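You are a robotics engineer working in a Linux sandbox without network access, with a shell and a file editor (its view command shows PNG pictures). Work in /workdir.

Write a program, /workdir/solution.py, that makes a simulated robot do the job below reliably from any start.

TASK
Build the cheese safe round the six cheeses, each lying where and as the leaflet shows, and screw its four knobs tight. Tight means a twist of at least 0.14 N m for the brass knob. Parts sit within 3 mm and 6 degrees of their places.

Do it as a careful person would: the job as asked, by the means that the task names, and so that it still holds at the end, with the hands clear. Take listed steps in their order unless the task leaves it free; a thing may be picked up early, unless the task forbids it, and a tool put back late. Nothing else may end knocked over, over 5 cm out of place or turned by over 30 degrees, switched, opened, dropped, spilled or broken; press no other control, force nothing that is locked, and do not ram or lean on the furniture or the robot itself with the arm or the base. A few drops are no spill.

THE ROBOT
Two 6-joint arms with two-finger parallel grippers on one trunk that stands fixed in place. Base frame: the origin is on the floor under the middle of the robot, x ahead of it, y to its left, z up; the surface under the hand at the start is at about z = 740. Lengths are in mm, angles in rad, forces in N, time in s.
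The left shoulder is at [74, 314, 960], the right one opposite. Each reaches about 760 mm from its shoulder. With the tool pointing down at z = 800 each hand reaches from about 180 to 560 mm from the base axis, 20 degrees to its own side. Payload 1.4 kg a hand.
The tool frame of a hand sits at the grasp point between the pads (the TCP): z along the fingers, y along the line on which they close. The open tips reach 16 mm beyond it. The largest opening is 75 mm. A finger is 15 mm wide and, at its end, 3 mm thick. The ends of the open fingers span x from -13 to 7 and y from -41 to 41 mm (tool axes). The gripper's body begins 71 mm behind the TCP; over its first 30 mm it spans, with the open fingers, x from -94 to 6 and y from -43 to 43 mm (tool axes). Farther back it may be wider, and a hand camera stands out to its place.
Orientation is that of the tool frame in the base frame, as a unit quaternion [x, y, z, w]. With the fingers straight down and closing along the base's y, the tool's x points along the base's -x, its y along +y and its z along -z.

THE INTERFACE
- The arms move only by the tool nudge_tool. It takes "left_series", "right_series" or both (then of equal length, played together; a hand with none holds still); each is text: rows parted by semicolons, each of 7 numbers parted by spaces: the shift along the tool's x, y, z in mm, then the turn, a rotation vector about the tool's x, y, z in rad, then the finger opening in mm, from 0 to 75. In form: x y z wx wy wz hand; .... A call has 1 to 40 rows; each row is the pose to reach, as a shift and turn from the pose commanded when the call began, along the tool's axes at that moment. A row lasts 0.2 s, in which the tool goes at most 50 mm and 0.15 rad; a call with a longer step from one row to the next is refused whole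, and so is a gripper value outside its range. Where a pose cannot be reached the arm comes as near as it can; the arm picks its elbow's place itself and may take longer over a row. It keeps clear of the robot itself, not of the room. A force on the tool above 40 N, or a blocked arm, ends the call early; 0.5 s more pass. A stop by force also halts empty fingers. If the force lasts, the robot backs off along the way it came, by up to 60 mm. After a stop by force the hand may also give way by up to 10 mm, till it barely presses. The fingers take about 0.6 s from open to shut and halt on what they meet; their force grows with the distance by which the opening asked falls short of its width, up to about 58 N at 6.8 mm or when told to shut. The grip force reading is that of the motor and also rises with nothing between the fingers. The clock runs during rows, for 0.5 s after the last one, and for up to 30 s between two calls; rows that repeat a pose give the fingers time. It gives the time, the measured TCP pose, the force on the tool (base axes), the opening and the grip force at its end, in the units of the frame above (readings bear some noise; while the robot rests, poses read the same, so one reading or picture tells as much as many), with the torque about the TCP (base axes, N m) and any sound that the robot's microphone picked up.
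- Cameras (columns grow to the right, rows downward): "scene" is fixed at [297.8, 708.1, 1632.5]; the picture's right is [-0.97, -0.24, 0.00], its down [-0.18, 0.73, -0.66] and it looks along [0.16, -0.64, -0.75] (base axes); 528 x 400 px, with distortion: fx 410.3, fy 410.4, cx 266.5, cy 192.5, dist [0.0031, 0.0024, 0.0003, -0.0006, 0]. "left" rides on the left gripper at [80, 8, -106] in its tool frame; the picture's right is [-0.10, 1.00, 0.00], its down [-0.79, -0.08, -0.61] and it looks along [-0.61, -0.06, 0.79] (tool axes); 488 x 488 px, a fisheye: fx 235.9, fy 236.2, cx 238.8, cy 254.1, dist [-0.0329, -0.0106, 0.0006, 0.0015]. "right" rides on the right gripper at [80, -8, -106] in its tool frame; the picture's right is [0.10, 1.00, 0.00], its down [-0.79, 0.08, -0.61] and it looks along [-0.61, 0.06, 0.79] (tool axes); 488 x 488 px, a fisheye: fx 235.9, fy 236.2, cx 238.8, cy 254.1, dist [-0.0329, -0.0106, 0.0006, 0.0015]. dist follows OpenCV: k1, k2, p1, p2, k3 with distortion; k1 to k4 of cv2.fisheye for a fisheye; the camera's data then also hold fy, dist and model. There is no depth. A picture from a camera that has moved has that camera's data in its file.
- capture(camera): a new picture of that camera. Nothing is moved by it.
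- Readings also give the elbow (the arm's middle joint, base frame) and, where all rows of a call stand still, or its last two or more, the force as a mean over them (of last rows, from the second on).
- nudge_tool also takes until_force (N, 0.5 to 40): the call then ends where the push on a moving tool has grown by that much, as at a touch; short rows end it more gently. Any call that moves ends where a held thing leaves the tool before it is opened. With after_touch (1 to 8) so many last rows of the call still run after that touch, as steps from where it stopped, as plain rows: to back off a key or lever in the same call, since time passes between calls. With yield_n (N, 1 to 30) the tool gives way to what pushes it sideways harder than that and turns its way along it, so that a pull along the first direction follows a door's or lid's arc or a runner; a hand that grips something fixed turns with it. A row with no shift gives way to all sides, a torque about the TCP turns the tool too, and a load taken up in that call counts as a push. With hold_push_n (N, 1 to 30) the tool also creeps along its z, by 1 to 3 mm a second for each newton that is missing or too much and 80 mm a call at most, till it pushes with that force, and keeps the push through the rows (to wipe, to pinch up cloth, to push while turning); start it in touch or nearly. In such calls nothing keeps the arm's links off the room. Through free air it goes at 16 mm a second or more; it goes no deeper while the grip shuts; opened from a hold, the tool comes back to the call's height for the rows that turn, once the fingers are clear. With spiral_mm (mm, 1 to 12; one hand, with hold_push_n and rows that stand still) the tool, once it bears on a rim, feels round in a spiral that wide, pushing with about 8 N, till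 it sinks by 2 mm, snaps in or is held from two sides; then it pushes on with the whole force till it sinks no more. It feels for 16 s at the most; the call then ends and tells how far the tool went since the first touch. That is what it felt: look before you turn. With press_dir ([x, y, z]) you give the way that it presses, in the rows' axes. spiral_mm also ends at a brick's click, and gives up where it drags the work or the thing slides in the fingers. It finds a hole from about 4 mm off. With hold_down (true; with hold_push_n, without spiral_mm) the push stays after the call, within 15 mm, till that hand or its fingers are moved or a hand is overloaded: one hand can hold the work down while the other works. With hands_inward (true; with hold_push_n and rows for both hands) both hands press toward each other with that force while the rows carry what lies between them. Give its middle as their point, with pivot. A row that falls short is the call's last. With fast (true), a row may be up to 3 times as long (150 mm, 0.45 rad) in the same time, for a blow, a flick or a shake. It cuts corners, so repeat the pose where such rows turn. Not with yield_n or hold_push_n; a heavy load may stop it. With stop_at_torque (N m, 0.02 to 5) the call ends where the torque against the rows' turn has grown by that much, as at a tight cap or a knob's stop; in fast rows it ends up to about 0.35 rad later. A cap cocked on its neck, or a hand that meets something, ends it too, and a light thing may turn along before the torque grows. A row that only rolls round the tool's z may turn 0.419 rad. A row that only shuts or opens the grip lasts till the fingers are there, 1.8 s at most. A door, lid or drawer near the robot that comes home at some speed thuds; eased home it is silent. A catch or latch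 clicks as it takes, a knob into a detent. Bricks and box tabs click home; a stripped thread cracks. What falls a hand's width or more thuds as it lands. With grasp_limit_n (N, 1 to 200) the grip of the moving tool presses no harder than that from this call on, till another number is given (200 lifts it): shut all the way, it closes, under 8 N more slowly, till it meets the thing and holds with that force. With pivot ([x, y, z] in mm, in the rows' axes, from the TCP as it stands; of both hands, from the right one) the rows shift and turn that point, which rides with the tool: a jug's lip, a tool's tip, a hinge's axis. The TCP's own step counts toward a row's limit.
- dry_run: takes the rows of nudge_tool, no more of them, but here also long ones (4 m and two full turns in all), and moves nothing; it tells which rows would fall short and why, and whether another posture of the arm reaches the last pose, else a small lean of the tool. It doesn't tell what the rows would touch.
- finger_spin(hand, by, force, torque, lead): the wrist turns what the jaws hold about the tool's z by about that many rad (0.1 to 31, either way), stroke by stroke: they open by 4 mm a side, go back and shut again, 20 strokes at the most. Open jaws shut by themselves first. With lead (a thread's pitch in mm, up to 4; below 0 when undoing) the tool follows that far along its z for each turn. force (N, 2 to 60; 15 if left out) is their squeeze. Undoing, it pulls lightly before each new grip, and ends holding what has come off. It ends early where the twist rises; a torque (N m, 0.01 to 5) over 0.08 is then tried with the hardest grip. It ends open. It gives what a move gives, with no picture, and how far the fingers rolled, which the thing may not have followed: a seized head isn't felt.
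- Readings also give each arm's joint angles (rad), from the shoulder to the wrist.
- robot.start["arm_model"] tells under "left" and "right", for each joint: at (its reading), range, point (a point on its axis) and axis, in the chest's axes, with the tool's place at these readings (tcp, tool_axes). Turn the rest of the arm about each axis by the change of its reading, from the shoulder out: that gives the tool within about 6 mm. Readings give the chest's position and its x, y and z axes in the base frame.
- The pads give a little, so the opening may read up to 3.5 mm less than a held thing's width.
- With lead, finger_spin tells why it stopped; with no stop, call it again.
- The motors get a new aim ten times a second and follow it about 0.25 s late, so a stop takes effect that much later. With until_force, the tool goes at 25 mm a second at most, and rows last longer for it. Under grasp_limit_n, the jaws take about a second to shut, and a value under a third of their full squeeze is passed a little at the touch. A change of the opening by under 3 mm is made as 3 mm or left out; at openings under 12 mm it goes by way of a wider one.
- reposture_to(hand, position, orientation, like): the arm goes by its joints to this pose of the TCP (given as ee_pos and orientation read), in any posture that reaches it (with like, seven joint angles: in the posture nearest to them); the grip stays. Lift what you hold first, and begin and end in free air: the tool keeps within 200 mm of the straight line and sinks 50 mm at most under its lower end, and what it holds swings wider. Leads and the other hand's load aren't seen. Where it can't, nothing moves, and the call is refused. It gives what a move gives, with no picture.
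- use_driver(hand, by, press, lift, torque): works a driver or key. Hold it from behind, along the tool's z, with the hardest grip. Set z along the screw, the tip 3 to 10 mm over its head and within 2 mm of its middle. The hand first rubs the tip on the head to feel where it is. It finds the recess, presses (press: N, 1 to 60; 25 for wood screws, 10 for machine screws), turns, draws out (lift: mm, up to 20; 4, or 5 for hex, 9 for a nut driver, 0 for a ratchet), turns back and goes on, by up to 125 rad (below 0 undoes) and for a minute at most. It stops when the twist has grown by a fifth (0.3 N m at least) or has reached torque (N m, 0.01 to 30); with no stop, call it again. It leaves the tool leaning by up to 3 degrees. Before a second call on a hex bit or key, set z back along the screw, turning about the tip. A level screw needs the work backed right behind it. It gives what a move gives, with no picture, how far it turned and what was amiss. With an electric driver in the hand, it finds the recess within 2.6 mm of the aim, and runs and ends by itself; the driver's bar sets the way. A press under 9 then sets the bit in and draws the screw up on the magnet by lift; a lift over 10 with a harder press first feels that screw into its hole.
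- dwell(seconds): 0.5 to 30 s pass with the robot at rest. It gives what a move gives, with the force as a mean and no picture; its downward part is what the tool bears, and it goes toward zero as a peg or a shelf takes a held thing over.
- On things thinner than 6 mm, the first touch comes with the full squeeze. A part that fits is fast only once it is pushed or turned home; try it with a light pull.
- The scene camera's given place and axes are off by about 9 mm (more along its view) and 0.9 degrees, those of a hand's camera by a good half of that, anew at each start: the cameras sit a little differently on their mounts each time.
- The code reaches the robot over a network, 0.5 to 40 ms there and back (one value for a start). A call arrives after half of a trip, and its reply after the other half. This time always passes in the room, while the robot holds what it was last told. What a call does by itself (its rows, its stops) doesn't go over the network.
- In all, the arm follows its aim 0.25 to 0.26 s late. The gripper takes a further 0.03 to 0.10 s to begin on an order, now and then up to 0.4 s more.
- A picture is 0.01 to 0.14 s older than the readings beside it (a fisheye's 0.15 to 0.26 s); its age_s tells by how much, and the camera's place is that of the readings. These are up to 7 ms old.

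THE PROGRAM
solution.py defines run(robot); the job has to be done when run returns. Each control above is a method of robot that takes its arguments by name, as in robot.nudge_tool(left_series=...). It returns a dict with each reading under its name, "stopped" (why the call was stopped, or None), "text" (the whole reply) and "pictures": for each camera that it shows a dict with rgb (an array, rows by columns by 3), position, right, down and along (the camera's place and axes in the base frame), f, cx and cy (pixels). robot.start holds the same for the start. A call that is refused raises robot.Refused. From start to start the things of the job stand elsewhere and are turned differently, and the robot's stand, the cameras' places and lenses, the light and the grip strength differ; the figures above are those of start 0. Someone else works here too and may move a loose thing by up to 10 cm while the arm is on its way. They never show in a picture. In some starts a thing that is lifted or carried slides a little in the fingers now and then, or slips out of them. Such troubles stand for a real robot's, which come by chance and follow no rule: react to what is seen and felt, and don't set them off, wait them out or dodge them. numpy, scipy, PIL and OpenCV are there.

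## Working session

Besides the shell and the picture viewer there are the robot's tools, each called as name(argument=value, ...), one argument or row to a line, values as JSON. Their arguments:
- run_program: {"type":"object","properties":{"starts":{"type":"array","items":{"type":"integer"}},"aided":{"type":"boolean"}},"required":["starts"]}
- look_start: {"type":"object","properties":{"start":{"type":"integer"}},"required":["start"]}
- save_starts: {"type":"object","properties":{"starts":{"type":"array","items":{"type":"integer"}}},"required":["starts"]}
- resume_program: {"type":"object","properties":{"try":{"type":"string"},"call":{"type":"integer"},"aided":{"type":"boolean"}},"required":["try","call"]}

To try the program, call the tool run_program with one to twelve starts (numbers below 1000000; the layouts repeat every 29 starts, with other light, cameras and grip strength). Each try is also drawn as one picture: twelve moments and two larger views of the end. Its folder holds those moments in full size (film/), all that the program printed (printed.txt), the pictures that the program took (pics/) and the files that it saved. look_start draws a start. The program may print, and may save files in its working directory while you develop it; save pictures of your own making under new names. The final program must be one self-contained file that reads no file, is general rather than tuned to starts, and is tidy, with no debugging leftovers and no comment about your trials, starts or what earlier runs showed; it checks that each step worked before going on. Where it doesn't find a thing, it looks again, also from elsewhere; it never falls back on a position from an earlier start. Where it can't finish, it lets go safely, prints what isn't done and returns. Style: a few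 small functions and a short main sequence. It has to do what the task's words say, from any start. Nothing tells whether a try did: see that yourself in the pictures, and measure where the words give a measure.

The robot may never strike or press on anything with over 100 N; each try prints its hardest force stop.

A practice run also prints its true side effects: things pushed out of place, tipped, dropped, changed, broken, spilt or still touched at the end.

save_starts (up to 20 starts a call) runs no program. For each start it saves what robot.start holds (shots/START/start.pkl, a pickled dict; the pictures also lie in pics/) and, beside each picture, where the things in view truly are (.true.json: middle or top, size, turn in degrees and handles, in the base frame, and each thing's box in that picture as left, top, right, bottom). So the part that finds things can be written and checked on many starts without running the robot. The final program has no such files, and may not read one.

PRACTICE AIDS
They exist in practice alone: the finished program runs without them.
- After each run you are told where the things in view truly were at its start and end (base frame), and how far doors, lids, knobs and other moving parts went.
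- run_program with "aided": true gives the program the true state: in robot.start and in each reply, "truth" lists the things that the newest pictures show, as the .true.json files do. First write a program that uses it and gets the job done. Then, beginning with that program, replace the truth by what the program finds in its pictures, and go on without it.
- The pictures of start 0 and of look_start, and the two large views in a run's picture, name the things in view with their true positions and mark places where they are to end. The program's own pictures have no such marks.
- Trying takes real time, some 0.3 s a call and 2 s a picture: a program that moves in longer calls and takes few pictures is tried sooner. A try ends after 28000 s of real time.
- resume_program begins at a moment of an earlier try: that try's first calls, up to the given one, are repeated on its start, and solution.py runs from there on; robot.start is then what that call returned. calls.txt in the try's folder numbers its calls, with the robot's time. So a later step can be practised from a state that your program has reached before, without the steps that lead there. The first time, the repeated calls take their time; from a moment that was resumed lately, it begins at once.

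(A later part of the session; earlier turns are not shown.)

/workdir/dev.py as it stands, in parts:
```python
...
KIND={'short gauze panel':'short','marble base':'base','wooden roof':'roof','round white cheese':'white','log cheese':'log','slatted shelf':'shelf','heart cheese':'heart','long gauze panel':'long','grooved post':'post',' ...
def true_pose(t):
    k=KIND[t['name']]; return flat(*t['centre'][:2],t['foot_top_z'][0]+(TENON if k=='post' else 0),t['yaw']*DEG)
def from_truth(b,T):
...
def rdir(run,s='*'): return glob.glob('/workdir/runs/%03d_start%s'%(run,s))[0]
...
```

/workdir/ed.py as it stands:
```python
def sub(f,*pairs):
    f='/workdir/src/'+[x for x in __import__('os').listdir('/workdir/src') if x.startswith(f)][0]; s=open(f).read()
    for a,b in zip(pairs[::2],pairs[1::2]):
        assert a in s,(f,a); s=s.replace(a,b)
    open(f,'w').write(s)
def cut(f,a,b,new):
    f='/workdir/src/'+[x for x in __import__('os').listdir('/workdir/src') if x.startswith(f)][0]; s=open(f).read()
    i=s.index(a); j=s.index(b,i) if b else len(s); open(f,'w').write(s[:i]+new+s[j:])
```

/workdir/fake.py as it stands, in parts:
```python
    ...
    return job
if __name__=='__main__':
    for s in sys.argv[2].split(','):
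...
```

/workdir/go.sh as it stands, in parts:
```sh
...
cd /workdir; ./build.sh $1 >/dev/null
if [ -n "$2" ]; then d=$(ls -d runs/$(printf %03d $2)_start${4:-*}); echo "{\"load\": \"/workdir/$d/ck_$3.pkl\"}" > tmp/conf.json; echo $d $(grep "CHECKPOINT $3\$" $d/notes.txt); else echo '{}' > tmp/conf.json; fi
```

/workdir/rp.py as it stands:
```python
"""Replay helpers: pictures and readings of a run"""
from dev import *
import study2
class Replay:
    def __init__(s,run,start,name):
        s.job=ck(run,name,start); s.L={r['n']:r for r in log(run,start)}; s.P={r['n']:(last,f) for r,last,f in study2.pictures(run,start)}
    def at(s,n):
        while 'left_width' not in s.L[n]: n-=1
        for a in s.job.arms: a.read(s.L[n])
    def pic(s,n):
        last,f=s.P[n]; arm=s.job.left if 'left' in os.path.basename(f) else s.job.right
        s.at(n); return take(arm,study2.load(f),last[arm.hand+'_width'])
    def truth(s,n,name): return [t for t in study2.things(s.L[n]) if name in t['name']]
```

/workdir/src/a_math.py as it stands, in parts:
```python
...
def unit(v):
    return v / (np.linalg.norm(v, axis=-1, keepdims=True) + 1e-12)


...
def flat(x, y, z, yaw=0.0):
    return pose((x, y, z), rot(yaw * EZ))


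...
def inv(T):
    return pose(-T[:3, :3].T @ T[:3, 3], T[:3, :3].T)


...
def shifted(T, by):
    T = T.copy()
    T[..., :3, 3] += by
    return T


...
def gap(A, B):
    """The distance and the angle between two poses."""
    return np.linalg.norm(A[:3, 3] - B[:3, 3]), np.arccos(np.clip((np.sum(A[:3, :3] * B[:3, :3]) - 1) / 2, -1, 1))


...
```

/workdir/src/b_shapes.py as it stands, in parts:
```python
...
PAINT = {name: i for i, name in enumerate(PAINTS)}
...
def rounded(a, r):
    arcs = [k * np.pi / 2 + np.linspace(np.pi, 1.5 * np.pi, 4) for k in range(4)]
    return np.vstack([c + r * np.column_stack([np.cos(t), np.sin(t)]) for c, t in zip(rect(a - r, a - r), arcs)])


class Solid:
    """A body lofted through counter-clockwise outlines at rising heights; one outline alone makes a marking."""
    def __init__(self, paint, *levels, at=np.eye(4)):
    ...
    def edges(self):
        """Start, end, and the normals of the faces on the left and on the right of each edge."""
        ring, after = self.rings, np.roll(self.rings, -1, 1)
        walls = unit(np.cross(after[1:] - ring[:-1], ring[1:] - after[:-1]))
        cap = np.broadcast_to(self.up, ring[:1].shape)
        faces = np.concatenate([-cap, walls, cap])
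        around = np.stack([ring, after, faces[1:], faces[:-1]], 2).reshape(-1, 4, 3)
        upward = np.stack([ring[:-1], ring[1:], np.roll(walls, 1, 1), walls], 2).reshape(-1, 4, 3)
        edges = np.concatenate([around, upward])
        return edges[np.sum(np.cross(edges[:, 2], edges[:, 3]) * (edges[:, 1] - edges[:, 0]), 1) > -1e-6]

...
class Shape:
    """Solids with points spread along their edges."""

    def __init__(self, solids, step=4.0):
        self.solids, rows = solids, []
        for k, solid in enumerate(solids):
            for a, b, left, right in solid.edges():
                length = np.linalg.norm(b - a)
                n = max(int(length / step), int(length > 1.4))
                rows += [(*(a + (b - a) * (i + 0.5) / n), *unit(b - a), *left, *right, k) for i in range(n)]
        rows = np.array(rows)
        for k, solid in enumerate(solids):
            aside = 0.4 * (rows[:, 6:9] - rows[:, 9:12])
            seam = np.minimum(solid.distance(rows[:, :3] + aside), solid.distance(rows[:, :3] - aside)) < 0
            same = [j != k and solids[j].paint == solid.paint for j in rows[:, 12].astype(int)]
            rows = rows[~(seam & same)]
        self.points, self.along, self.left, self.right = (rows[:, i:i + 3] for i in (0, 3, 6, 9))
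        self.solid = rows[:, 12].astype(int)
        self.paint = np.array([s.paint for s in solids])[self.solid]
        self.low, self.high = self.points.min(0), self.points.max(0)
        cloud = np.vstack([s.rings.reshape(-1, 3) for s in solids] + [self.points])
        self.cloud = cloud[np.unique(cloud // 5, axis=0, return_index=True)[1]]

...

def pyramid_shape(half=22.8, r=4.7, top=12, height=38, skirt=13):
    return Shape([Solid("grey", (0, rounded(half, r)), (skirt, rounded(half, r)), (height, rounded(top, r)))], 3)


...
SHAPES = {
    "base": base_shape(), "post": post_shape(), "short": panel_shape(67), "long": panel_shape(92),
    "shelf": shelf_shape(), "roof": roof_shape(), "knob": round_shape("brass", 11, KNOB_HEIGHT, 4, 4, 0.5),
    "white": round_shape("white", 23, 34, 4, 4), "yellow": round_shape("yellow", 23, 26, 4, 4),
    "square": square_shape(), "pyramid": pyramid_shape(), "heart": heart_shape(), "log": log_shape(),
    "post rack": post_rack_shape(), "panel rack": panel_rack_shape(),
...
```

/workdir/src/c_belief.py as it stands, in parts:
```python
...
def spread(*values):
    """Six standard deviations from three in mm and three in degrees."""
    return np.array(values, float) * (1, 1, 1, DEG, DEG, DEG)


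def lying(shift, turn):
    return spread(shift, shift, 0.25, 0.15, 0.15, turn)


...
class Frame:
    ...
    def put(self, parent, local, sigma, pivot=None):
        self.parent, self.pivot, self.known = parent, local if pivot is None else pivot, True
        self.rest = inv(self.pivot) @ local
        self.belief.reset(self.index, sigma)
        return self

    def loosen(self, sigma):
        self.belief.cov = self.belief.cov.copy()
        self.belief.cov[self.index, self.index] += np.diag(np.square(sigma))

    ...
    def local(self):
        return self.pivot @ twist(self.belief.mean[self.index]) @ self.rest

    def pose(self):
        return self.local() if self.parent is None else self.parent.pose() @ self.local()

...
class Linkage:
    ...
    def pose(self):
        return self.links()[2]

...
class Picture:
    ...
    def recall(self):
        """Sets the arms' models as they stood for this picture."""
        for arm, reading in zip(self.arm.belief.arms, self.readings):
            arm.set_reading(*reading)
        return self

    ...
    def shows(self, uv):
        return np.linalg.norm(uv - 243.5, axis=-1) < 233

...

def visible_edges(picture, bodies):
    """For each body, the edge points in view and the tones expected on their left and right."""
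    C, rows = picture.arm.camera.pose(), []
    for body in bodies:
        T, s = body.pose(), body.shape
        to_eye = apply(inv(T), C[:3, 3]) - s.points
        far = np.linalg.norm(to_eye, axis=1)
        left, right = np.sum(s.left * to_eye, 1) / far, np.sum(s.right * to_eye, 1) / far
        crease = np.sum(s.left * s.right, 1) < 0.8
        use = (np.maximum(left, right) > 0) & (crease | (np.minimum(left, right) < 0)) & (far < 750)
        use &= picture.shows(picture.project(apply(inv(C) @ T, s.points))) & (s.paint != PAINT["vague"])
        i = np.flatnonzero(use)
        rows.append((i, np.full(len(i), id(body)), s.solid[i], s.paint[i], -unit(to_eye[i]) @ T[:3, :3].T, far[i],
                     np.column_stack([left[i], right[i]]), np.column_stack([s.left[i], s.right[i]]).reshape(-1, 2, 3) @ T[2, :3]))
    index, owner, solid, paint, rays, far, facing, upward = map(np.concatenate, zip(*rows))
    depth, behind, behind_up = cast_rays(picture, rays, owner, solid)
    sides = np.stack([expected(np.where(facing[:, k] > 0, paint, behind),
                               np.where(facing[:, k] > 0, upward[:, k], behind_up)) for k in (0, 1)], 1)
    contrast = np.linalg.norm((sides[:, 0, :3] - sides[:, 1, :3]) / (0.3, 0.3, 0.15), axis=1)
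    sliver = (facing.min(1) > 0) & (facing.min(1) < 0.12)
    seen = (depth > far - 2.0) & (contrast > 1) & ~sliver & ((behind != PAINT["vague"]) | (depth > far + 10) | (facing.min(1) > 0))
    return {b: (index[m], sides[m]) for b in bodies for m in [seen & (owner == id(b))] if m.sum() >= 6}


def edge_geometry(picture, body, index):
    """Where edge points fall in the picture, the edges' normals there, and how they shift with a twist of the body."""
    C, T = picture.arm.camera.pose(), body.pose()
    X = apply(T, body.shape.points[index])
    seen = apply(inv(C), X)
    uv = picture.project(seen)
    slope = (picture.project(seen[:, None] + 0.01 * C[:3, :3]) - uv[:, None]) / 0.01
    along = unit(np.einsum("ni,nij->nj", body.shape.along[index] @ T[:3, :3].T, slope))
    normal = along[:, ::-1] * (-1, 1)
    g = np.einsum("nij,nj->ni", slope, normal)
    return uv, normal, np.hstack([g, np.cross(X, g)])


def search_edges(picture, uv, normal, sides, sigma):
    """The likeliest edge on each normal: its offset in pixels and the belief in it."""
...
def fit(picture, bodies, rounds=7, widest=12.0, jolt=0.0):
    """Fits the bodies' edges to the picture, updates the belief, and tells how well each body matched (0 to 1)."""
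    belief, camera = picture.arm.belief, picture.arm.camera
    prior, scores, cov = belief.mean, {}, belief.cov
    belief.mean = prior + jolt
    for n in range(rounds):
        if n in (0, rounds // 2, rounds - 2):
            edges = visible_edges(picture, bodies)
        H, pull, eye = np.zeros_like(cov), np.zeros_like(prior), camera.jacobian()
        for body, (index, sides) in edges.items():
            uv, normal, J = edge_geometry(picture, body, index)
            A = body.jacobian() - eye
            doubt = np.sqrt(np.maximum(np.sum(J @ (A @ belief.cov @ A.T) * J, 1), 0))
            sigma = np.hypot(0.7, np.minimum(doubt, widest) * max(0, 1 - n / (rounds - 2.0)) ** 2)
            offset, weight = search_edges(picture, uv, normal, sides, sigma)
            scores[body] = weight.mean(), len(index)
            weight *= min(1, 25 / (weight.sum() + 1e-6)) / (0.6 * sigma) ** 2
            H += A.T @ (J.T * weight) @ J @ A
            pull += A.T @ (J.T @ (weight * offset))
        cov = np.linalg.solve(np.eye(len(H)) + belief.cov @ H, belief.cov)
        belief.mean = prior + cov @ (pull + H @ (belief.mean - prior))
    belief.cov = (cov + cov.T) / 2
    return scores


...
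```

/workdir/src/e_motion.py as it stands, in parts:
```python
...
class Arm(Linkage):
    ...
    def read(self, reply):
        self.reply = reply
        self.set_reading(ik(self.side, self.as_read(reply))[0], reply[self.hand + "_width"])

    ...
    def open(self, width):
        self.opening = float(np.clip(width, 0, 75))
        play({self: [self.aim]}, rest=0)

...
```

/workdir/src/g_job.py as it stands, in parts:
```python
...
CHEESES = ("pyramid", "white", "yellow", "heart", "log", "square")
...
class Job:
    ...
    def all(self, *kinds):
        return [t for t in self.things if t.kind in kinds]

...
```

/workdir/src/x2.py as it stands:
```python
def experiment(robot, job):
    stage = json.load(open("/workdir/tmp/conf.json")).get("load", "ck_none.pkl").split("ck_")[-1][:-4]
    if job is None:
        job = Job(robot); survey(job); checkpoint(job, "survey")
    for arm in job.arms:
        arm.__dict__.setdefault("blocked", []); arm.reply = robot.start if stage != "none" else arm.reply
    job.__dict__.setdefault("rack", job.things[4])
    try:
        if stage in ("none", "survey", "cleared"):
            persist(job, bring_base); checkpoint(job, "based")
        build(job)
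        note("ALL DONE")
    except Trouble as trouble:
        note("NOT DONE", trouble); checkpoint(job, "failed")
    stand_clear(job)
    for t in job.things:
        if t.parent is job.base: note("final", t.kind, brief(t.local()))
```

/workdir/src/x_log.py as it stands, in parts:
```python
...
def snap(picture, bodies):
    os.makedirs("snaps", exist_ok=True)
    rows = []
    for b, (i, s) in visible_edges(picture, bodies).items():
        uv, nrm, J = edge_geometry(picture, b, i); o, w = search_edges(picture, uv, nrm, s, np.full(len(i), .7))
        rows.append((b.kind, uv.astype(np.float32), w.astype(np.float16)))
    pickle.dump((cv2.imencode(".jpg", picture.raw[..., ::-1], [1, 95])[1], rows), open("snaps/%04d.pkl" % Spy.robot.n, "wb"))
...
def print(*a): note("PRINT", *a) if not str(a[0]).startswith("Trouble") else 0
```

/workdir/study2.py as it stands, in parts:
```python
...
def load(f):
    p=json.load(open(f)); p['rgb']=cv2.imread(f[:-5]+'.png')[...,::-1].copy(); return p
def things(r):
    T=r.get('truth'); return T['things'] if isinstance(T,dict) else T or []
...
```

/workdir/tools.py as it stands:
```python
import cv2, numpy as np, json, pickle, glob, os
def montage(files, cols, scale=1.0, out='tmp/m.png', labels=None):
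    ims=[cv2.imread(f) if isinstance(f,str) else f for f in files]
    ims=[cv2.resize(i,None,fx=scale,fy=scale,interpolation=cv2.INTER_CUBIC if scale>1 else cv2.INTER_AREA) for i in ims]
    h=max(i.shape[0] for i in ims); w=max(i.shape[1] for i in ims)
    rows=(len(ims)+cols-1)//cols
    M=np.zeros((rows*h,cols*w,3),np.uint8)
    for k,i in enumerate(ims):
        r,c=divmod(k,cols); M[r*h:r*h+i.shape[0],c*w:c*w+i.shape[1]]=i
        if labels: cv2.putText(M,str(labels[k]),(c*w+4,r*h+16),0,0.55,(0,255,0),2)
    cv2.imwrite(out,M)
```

View /workdir/tmp/m.png

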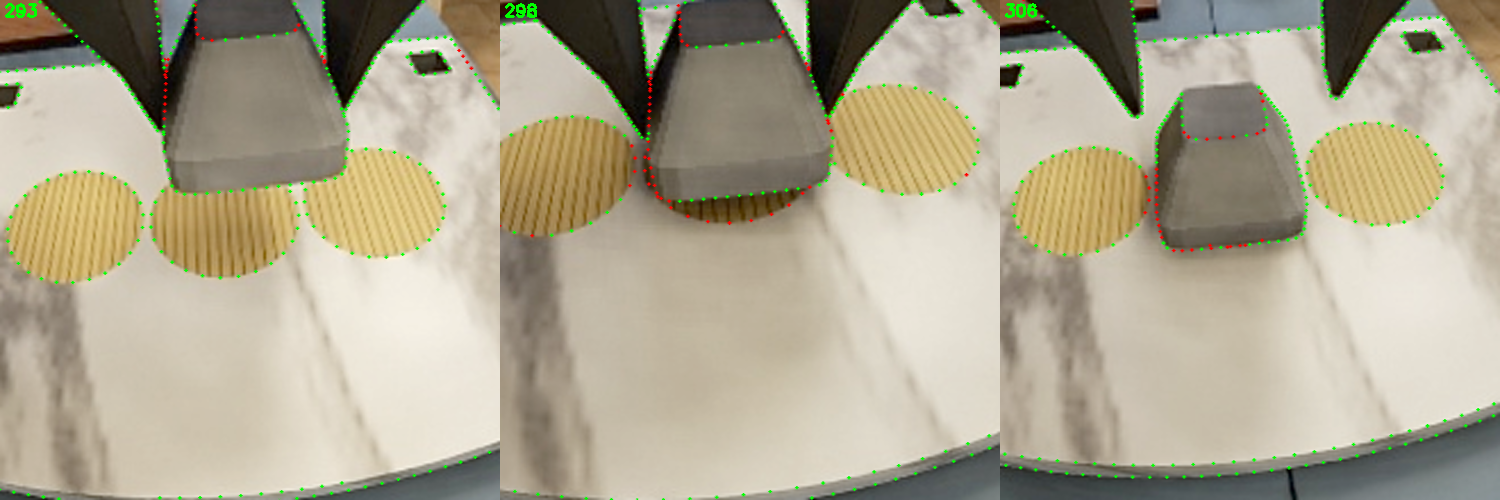

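```bash
cd /workdir && cat > z.py <<'E'
from dev import *
import sys
rows=[]
for s in (0,5,13,10,20,23):
    for f in sorted(glob.glob(rdir(33,s)+'/snaps/*.pkl')):
        j,R=pickle.load(open(f,'rb'))
        for k,uv,w in R:
            if k in CHEESES and len(uv)>40: rows.append((k,s,int(f[-8:-4]),np.ptp(uv,axis=0).max(),uv,f))
ims=[];lab=[]
for k,n in (('pyramid',6),('white',3),('yellow',3)):
    c=sorted([r for r in rows if r[0]==k],key=lambda r:-r[3]); c=c[::max(1,len(c)//n)][:n]
    for _,s,num,size,uv,f in c:
        im=(255*(cv2.imdecode(pickle.load(open(f,'rb'))[0],1)/255.)**.7).astype(np.uint8); m=(uv.min(0)+uv.max(0))/2; r=int(size/2+10); m=np.clip(m,r,488-r).astype(int); kk=400/(2*r)
        im=cv2.resize(im[m[1]-r:m[1]+r,m[0]-r:m[0]+r],(400,400),interpolation=cv2.INTER_CUBIC)
        for p in uv[::2]: cv2.circle(im,tuple((((p-m+r+.5)*kk-.5)*16).astype(int)),14,(0,0,255),-1,cv2.LINE_AA,4)
        ims.append(im[::-1,::-1].copy()); lab.append('%d:%d'%(s,num))
montage(ims,4,labels=lab)
E
python z.py 2>&1 | tail
```

```text
(no output)
```

View /workdir/tmp/m.png

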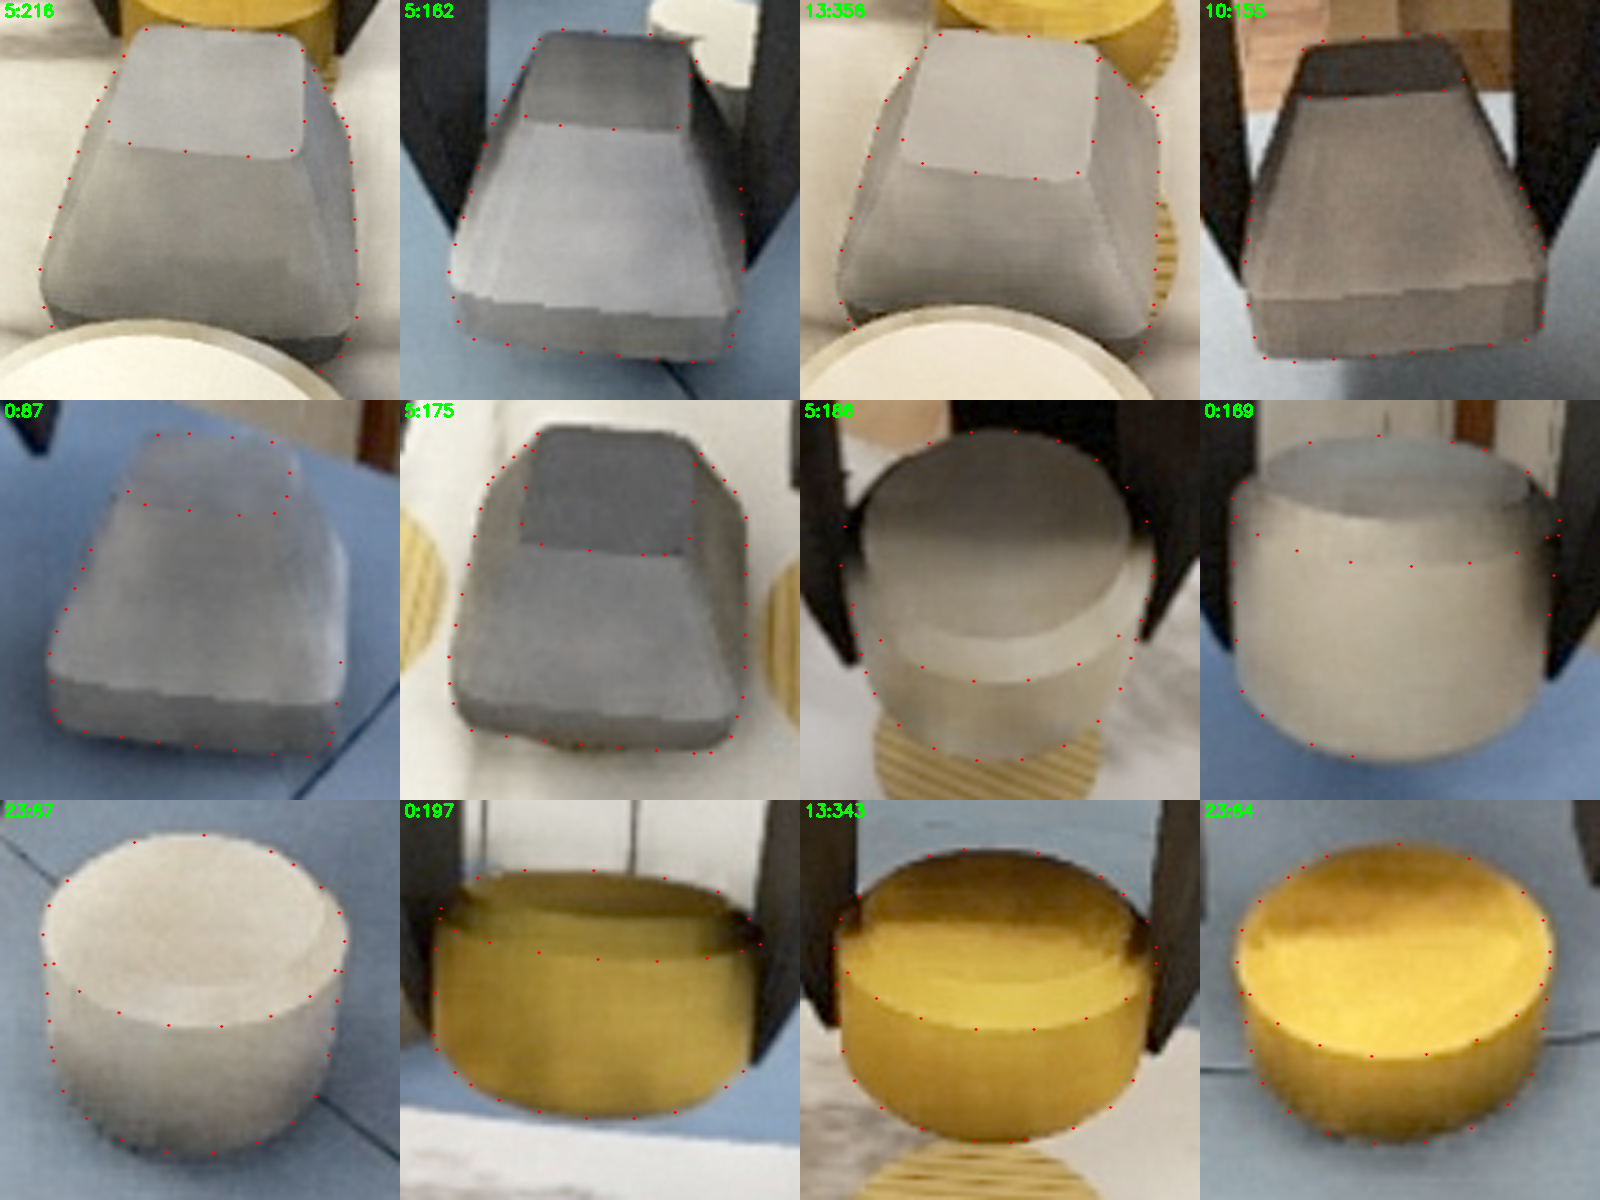

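```bash
cd /workdir && cat > z.py <<'E'
from ed import *
sub('b_','''        around = np.stack([ring, after, faces[1:], faces[:-1]], 2).reshape(-1, 4, 3)''','''        around = np.stack([ring, after, faces[1:], faces[:-1]], 2).reshape(-1, 4, 3)''')
E
cat > ev.py <<'E'
from rp import *
import dev,sys
NAME={v:k for k,v in KIND.items()}
def cases(run,s,name='failed'):
    R=Replay(run,s,name); job=R.job; out=[]
    notes=open(rdir(run,s)+'/notes.txt').read().split('\n')
    ns=[int(l[1:5]) for l in notes if 'left at' in l]; based=[int(l[1:5]) for l in notes if 'CHECKPOINT based' in l][0]; end=[int(l[1:5]) for l in notes if 'CHECKPOINT square' in l or 'NOT DONE' in l][0]
    for n in ns:
        if based<n<=end and R.truth(n,'base'):
            b=R.truth(n,'base')[0]; B=true_pose(b); B=min((B,B@flat(0,0,0,np.pi)),key=lambda T:gap(T,job.base.pose())[1])
            on={KIND[t['name']]:inv(B)@true_pose(t) for t in study2.things(R.L[n]) if ('cheese' in t['name'] or 'shelf' in t['name']) and t['foot_top_z'][0]>760}
            if on: out.append((n,R.pic(n),on))
    return job,out
def evaluate(data,verbose=False):
    E={}
    for s,(job,cs) in data.items():
        b=job.belief; mean,cov=b.mean.copy(),b.cov.copy()
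        for n,pic,on in cs:
            b.mean,b.cov=mean.copy(),cov.copy(); pic.recall(); group=[]
            for t in job.things[1:]:
                t.known=t.kind in on; t.shape=SHAPES[t.kind]
                if t.known: t.put(job.base,on[t.kind],lying(1.5,2)); group.append(t)
            job.base.loosen(spread(3,3,2,.3,.3,.5)); fit(pic,[job.base,*pic.arm.parts],9)
            sc=fit(pic,[job.base,*group,*pic.arm.parts],7)
            for t in group:
                if t in sc and sc[t][1]>45:
                    d=(t.local()-on[t.kind])[:3,3]; v=unit((t.local()-inv(job.base.pose())@pic.arm.camera.pose())[:2,3])
                    E.setdefault(t.kind,[]).append((d[:2]@v,np.cross(v,d[:2]),sc[t][0],s,n))
        b.mean,b.cov=mean,cov
    for k,e in E.items():
        e=np.array(e); print('%8s n %2d along %.2f+-%.2f (max %.1f) across %.2f match %.2f'%(k,len(e),e[:,0].mean(),e[:,0].std(),abs(e[:,0]).max(),np.sqrt((e[:,1]**2).mean()),e[:,2].mean()))
        if verbose: print(e.round(1).tolist())
if __name__=='__main__':
    data={s:cases(33,s) for s in (0,5,13)}
    for j,c in data.values():
        if 0: pass
    evaluate(data)
E
python ev.py 2>&1 | tail
```

```text
/workdir/ev.py:28: DeprecationWarning: Arrays of 2-dimensional vectors are deprecated. Use arrays of 3-dimensional vectors instead. (deprecated in NumPy 2.0)
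  E.setdefault(t.kind,[]).append((d[:2]@v,np.cross(v,d[:2]),sc[t][0],s,n))
 pyramid n  9 along 0.35+-0.56 (max 1.3) across 0.37 match 0.75
   white n  3 along 0.13+-0.29 (max 0.5) across 0.75 match 0.54
   shelf n 18 along 0.21+-0.46 (max 1.1) across 0.34 match 0.74
   heart n 13 along 0.45+-0.40 (max 1.0) across 0.48 match 0.65
     log n 11 along 0.54+-0.40 (max 1.5) across 0.38 match 0.72
  yellow n  3 along -0.06+-0.10 (max 0.1) across 0.31 match 0.75
```

```bash
cd /workdir && python - <<'E'
s=open('ev.py').read()
s=s.replace("for n,pic,on in cs:","for (n,pic,on),sign in itertools.product(cs,(-1,1)):")
s=s.replace("t.put(job.base,on[t.kind],lying(1.5,2))","t.put(job.base,shifted(on[t.kind],sign*1.5*unit((on[t.kind]-inv(job.base.pose())@pic.arm.camera.pose())[:3,3]*(1,1,0))),lying(1.2,2))")
s=s.replace("np.cross(v,d[:2]),sc[t][0],s,n)","v[0]*d[1]-v[1]*d[0],sc[t][0],s,n,sign)").replace("sc[t][1]>45","sc[t][1]>35")
s=s.replace("match %.2f'%(k,","match %.2f stick %.2f'%(k,").replace("e[:,2].mean()))","e[:,2].mean(),(e[:,0]*e[:,5]).mean()))")
open('ev.py','w').write(s)
E
cat > z.py <<'E'
from ev import *
import inspect
data={s:cases(33,s) for s in (0,5,13)}
src=open('src/c_belief.py').read(); src=src[src.index('def visible_edges'):src.index('def edge_geometry')]
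def variant(name,*pairs):
    s=src
    for a,b in zip(pairs[::2],pairs[1::2]): assert a in s; s=s.replace(a,b)
    exec(s,vars(dev)); print(name); evaluate(data)
variant('as is')
variant('all contrast','(contrast > 1)','(contrast > 0)')
variant('all contrast + crease','(contrast > 1)','(contrast > 0)','< 0.8\n','< (0.93 if body.kind=="pyramid" else 0.8)\n')
E
python z.py 2>&1 | tail -24
```

```text
as is
 pyramid n 21 along 0.26+-0.79 (max 2.0) across 0.37 match 0.73 stick 0.44
   white n  6 along 0.13+-0.32 (max 0.6) across 0.74 match 0.54 stick 0.11
   shelf n 36 along 0.19+-0.67 (max 2.5) across 0.32 match 0.73 stick 0.26
  yellow n 10 along 0.25+-0.52 (max 1.4) across 0.25 match 0.64 stick 0.20
   heart n 30 along 0.44+-0.68 (max 2.2) across 0.44 match 0.66 stick 0.38
     log n 22 along 0.49+-0.75 (max 1.6) across 0.35 match 0.72 stick 0.43
all contrast
 pyramid n 24 along 0.37+-0.71 (max 2.5) across 0.38 match 0.70 stick 0.30
   white n 14 along -0.01+-0.34 (max 0.5) across 0.60 match 0.68 stick 0.15
  yellow n 24 along 0.27+-0.55 (max 1.5) across 0.31 match 0.46 stick 0.31
   shelf n 36 along 0.21+-0.66 (max 2.4) across 0.33 match 0.73 stick 0.26
   heart n 30 along 0.39+-0.68 (max 2.0) across 0.44 match 0.66 stick 0.38
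     log n 22 along 0.36+-0.71 (max 1.7) across 0.35 match 0.68 stick 0.44
all contrast + crease
 pyramid n 24 along 0.18+-0.51 (max 1.2) across 0.37 match 0.65 stick 0.26
   white n 14 along -0.01+-0.35 (max 0.6) across 0.61 match 0.68 stick 0.16
  yellow n 24 along 0.27+-0.53 (max 1.4) across 0.31 match 0.46 stick 0.32
   shelf n 36 along 0.21+-0.66 (max 2.4) across 0.33 match 0.73 stick 0.27
   heart n 30 along 0.40+-0.68 (max 2.0) across 0.44 match 0.66 stick 0.39
     log n 22 along 0.37+-0.71 (max 1.7) across 0.35 match 0.68 stick 0.45
```

```bash
cd /workdir && cat > z.py <<'E'
from ed import *
sub('b_','''    def __init__(self, solids, step=4.0):''','''    def __init__(self, solids, step=4.0, sharp=0.8):''',
'''        self.solid = rows[:, 12].astype(int)
''','''        self.solid, self.crease = rows[:, 12].astype(int), np.sum(self.left * self.right, 1) < sharp
''','''def pyramid_shape(half=22.8, r=4.7, top=12, height=38, skirt=13):
    return Shape([Solid("grey", (0, rounded(half, r)), (skirt, rounded(half, r)), (height, rounded(top, r)))], 3)''',
'''def pyramid_shape(half=22.8, r=4.7, top=12, height=38, skirt=13, r2=4.7):
    return Shape([Solid("grey", (0, rounded(half, r)), (skirt, rounded(half, r)), (height, rounded(top, r2)))], 3, 0.94)''')
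sub('c_','''        crease = np.sum(s.left * s.right, 1) < 0.8
''','','(crease | (np','(s.crease | (np','''def visible_edges(picture, bodies):''','''def distinct(sides):
    """Whether the tones on the two sides of each edge differ enough to be sure that it shows."""
    return np.linalg.norm((sides[:, 0, :3] - sides[:, 1, :3]) / (0.3, 0.3, 0.15), axis=1) > 1


def visible_edges(picture, bodies, faint=False):''','''    contrast = np.linalg.norm((sides[:, 0, :3] - sides[:, 1, :3]) / (0.3, 0.3, 0.15), axis=1)
''','','''    seen = (depth > far - 2.0) & (contrast > 1) & ~sliver & ((behind != PAINT["vague"]) | (depth > far + 10) | (facing.min(1) > 0))
''','''    seen = (depth > far - 2.0) & (distinct(sides) | faint) & ~sliver
    seen &= (behind != PAINT["vague"]) | (depth > far + 10) | (facing.min(1) > 0)
''','edges = visible_edges(picture, bodies)\n','edges = visible_edges(picture, bodies, n == rounds - 2)\n',
'''            scores[body] = weight.mean(), len(index)
''','''            scores[body] = weight[distinct(sides)].sum() / max(distinct(sides).sum(), 1), distinct(sides).sum()
''')
sub('x_log','visible_edges(picture, bodies).items()','visible_edges(picture, bodies, True).items()')
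E
python z.py; cat > z.py <<'E'
from ev import *
data={s:cases(33,s) for s in (0,5,13)}
for s,(job,cs) in data.items(): cs[:]=[c for c in cs if 'shelf' not in c[2]]
def total():
    v=[]
    for s,(job,cs) in data.items():
        b=job.belief; mean,cov=b.mean.copy(),b.cov.copy()
        for n,pic,on in cs:
            b.mean,b.cov=mean.copy(),cov.copy(); pic.recall(); group=[]
            for t in job.things[1:]:
                t.known=t.kind in on; t.shape=SHAPES[t.kind]
                if t.known: t.put(job.base,on[t.kind],lying(1.2,2)); group.append(t)
            job.base.loosen(spread(3,3,2,.3,.3,.5)); fit(pic,[job.base,*pic.arm.parts],9); fit(pic,[job.base,*group,*pic.arm.parts],7)
            t=job.all('pyramid')[0]; e=visible_edges(pic,[t],True).get(t)
            if e: uv,nn,J=edge_geometry(pic,t,e[0]); o,w=search_edges(pic,uv,nn,e[1],np.full(len(uv),.7)); v+=list(w*np.exp(-o*o/.5))
        b.mean,b.cov=mean,cov
    return np.mean(v)
p=dict(half=22.8,r=4.7,top=12,height=38,skirt=11.5,r2=3.5); step=dict(half=.25,r=.8,top=.4,height=.3,skirt=1,r2=1)
SHAPES['pyramid']=pyramid_shape(**p); best=total()
for it in range(2):
    for k in p:
        for d in (1,-1):
            while True:
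                q=dict(p); q[k]+=d*step[k]/(1+it); SHAPES['pyramid']=pyramid_shape(**q); v=total()
                if v<=best: break
                p,best=q,v
    print(p,best,flush=True)
E
python z.py 2>&1 | tail -24
```

```text
{'half': 23.3, 'r': 6.3, 'top': 12, 'height': 37.10000000000001, 'skirt': 11.5, 'r2': 3.5} 0.5706155554750252
{'half': 23.3, 'r': 6.3, 'top': 12, 'height': 36.95000000000001, 'skirt': 11.5, 'r2': 3.0} 0.5819774289080065
```

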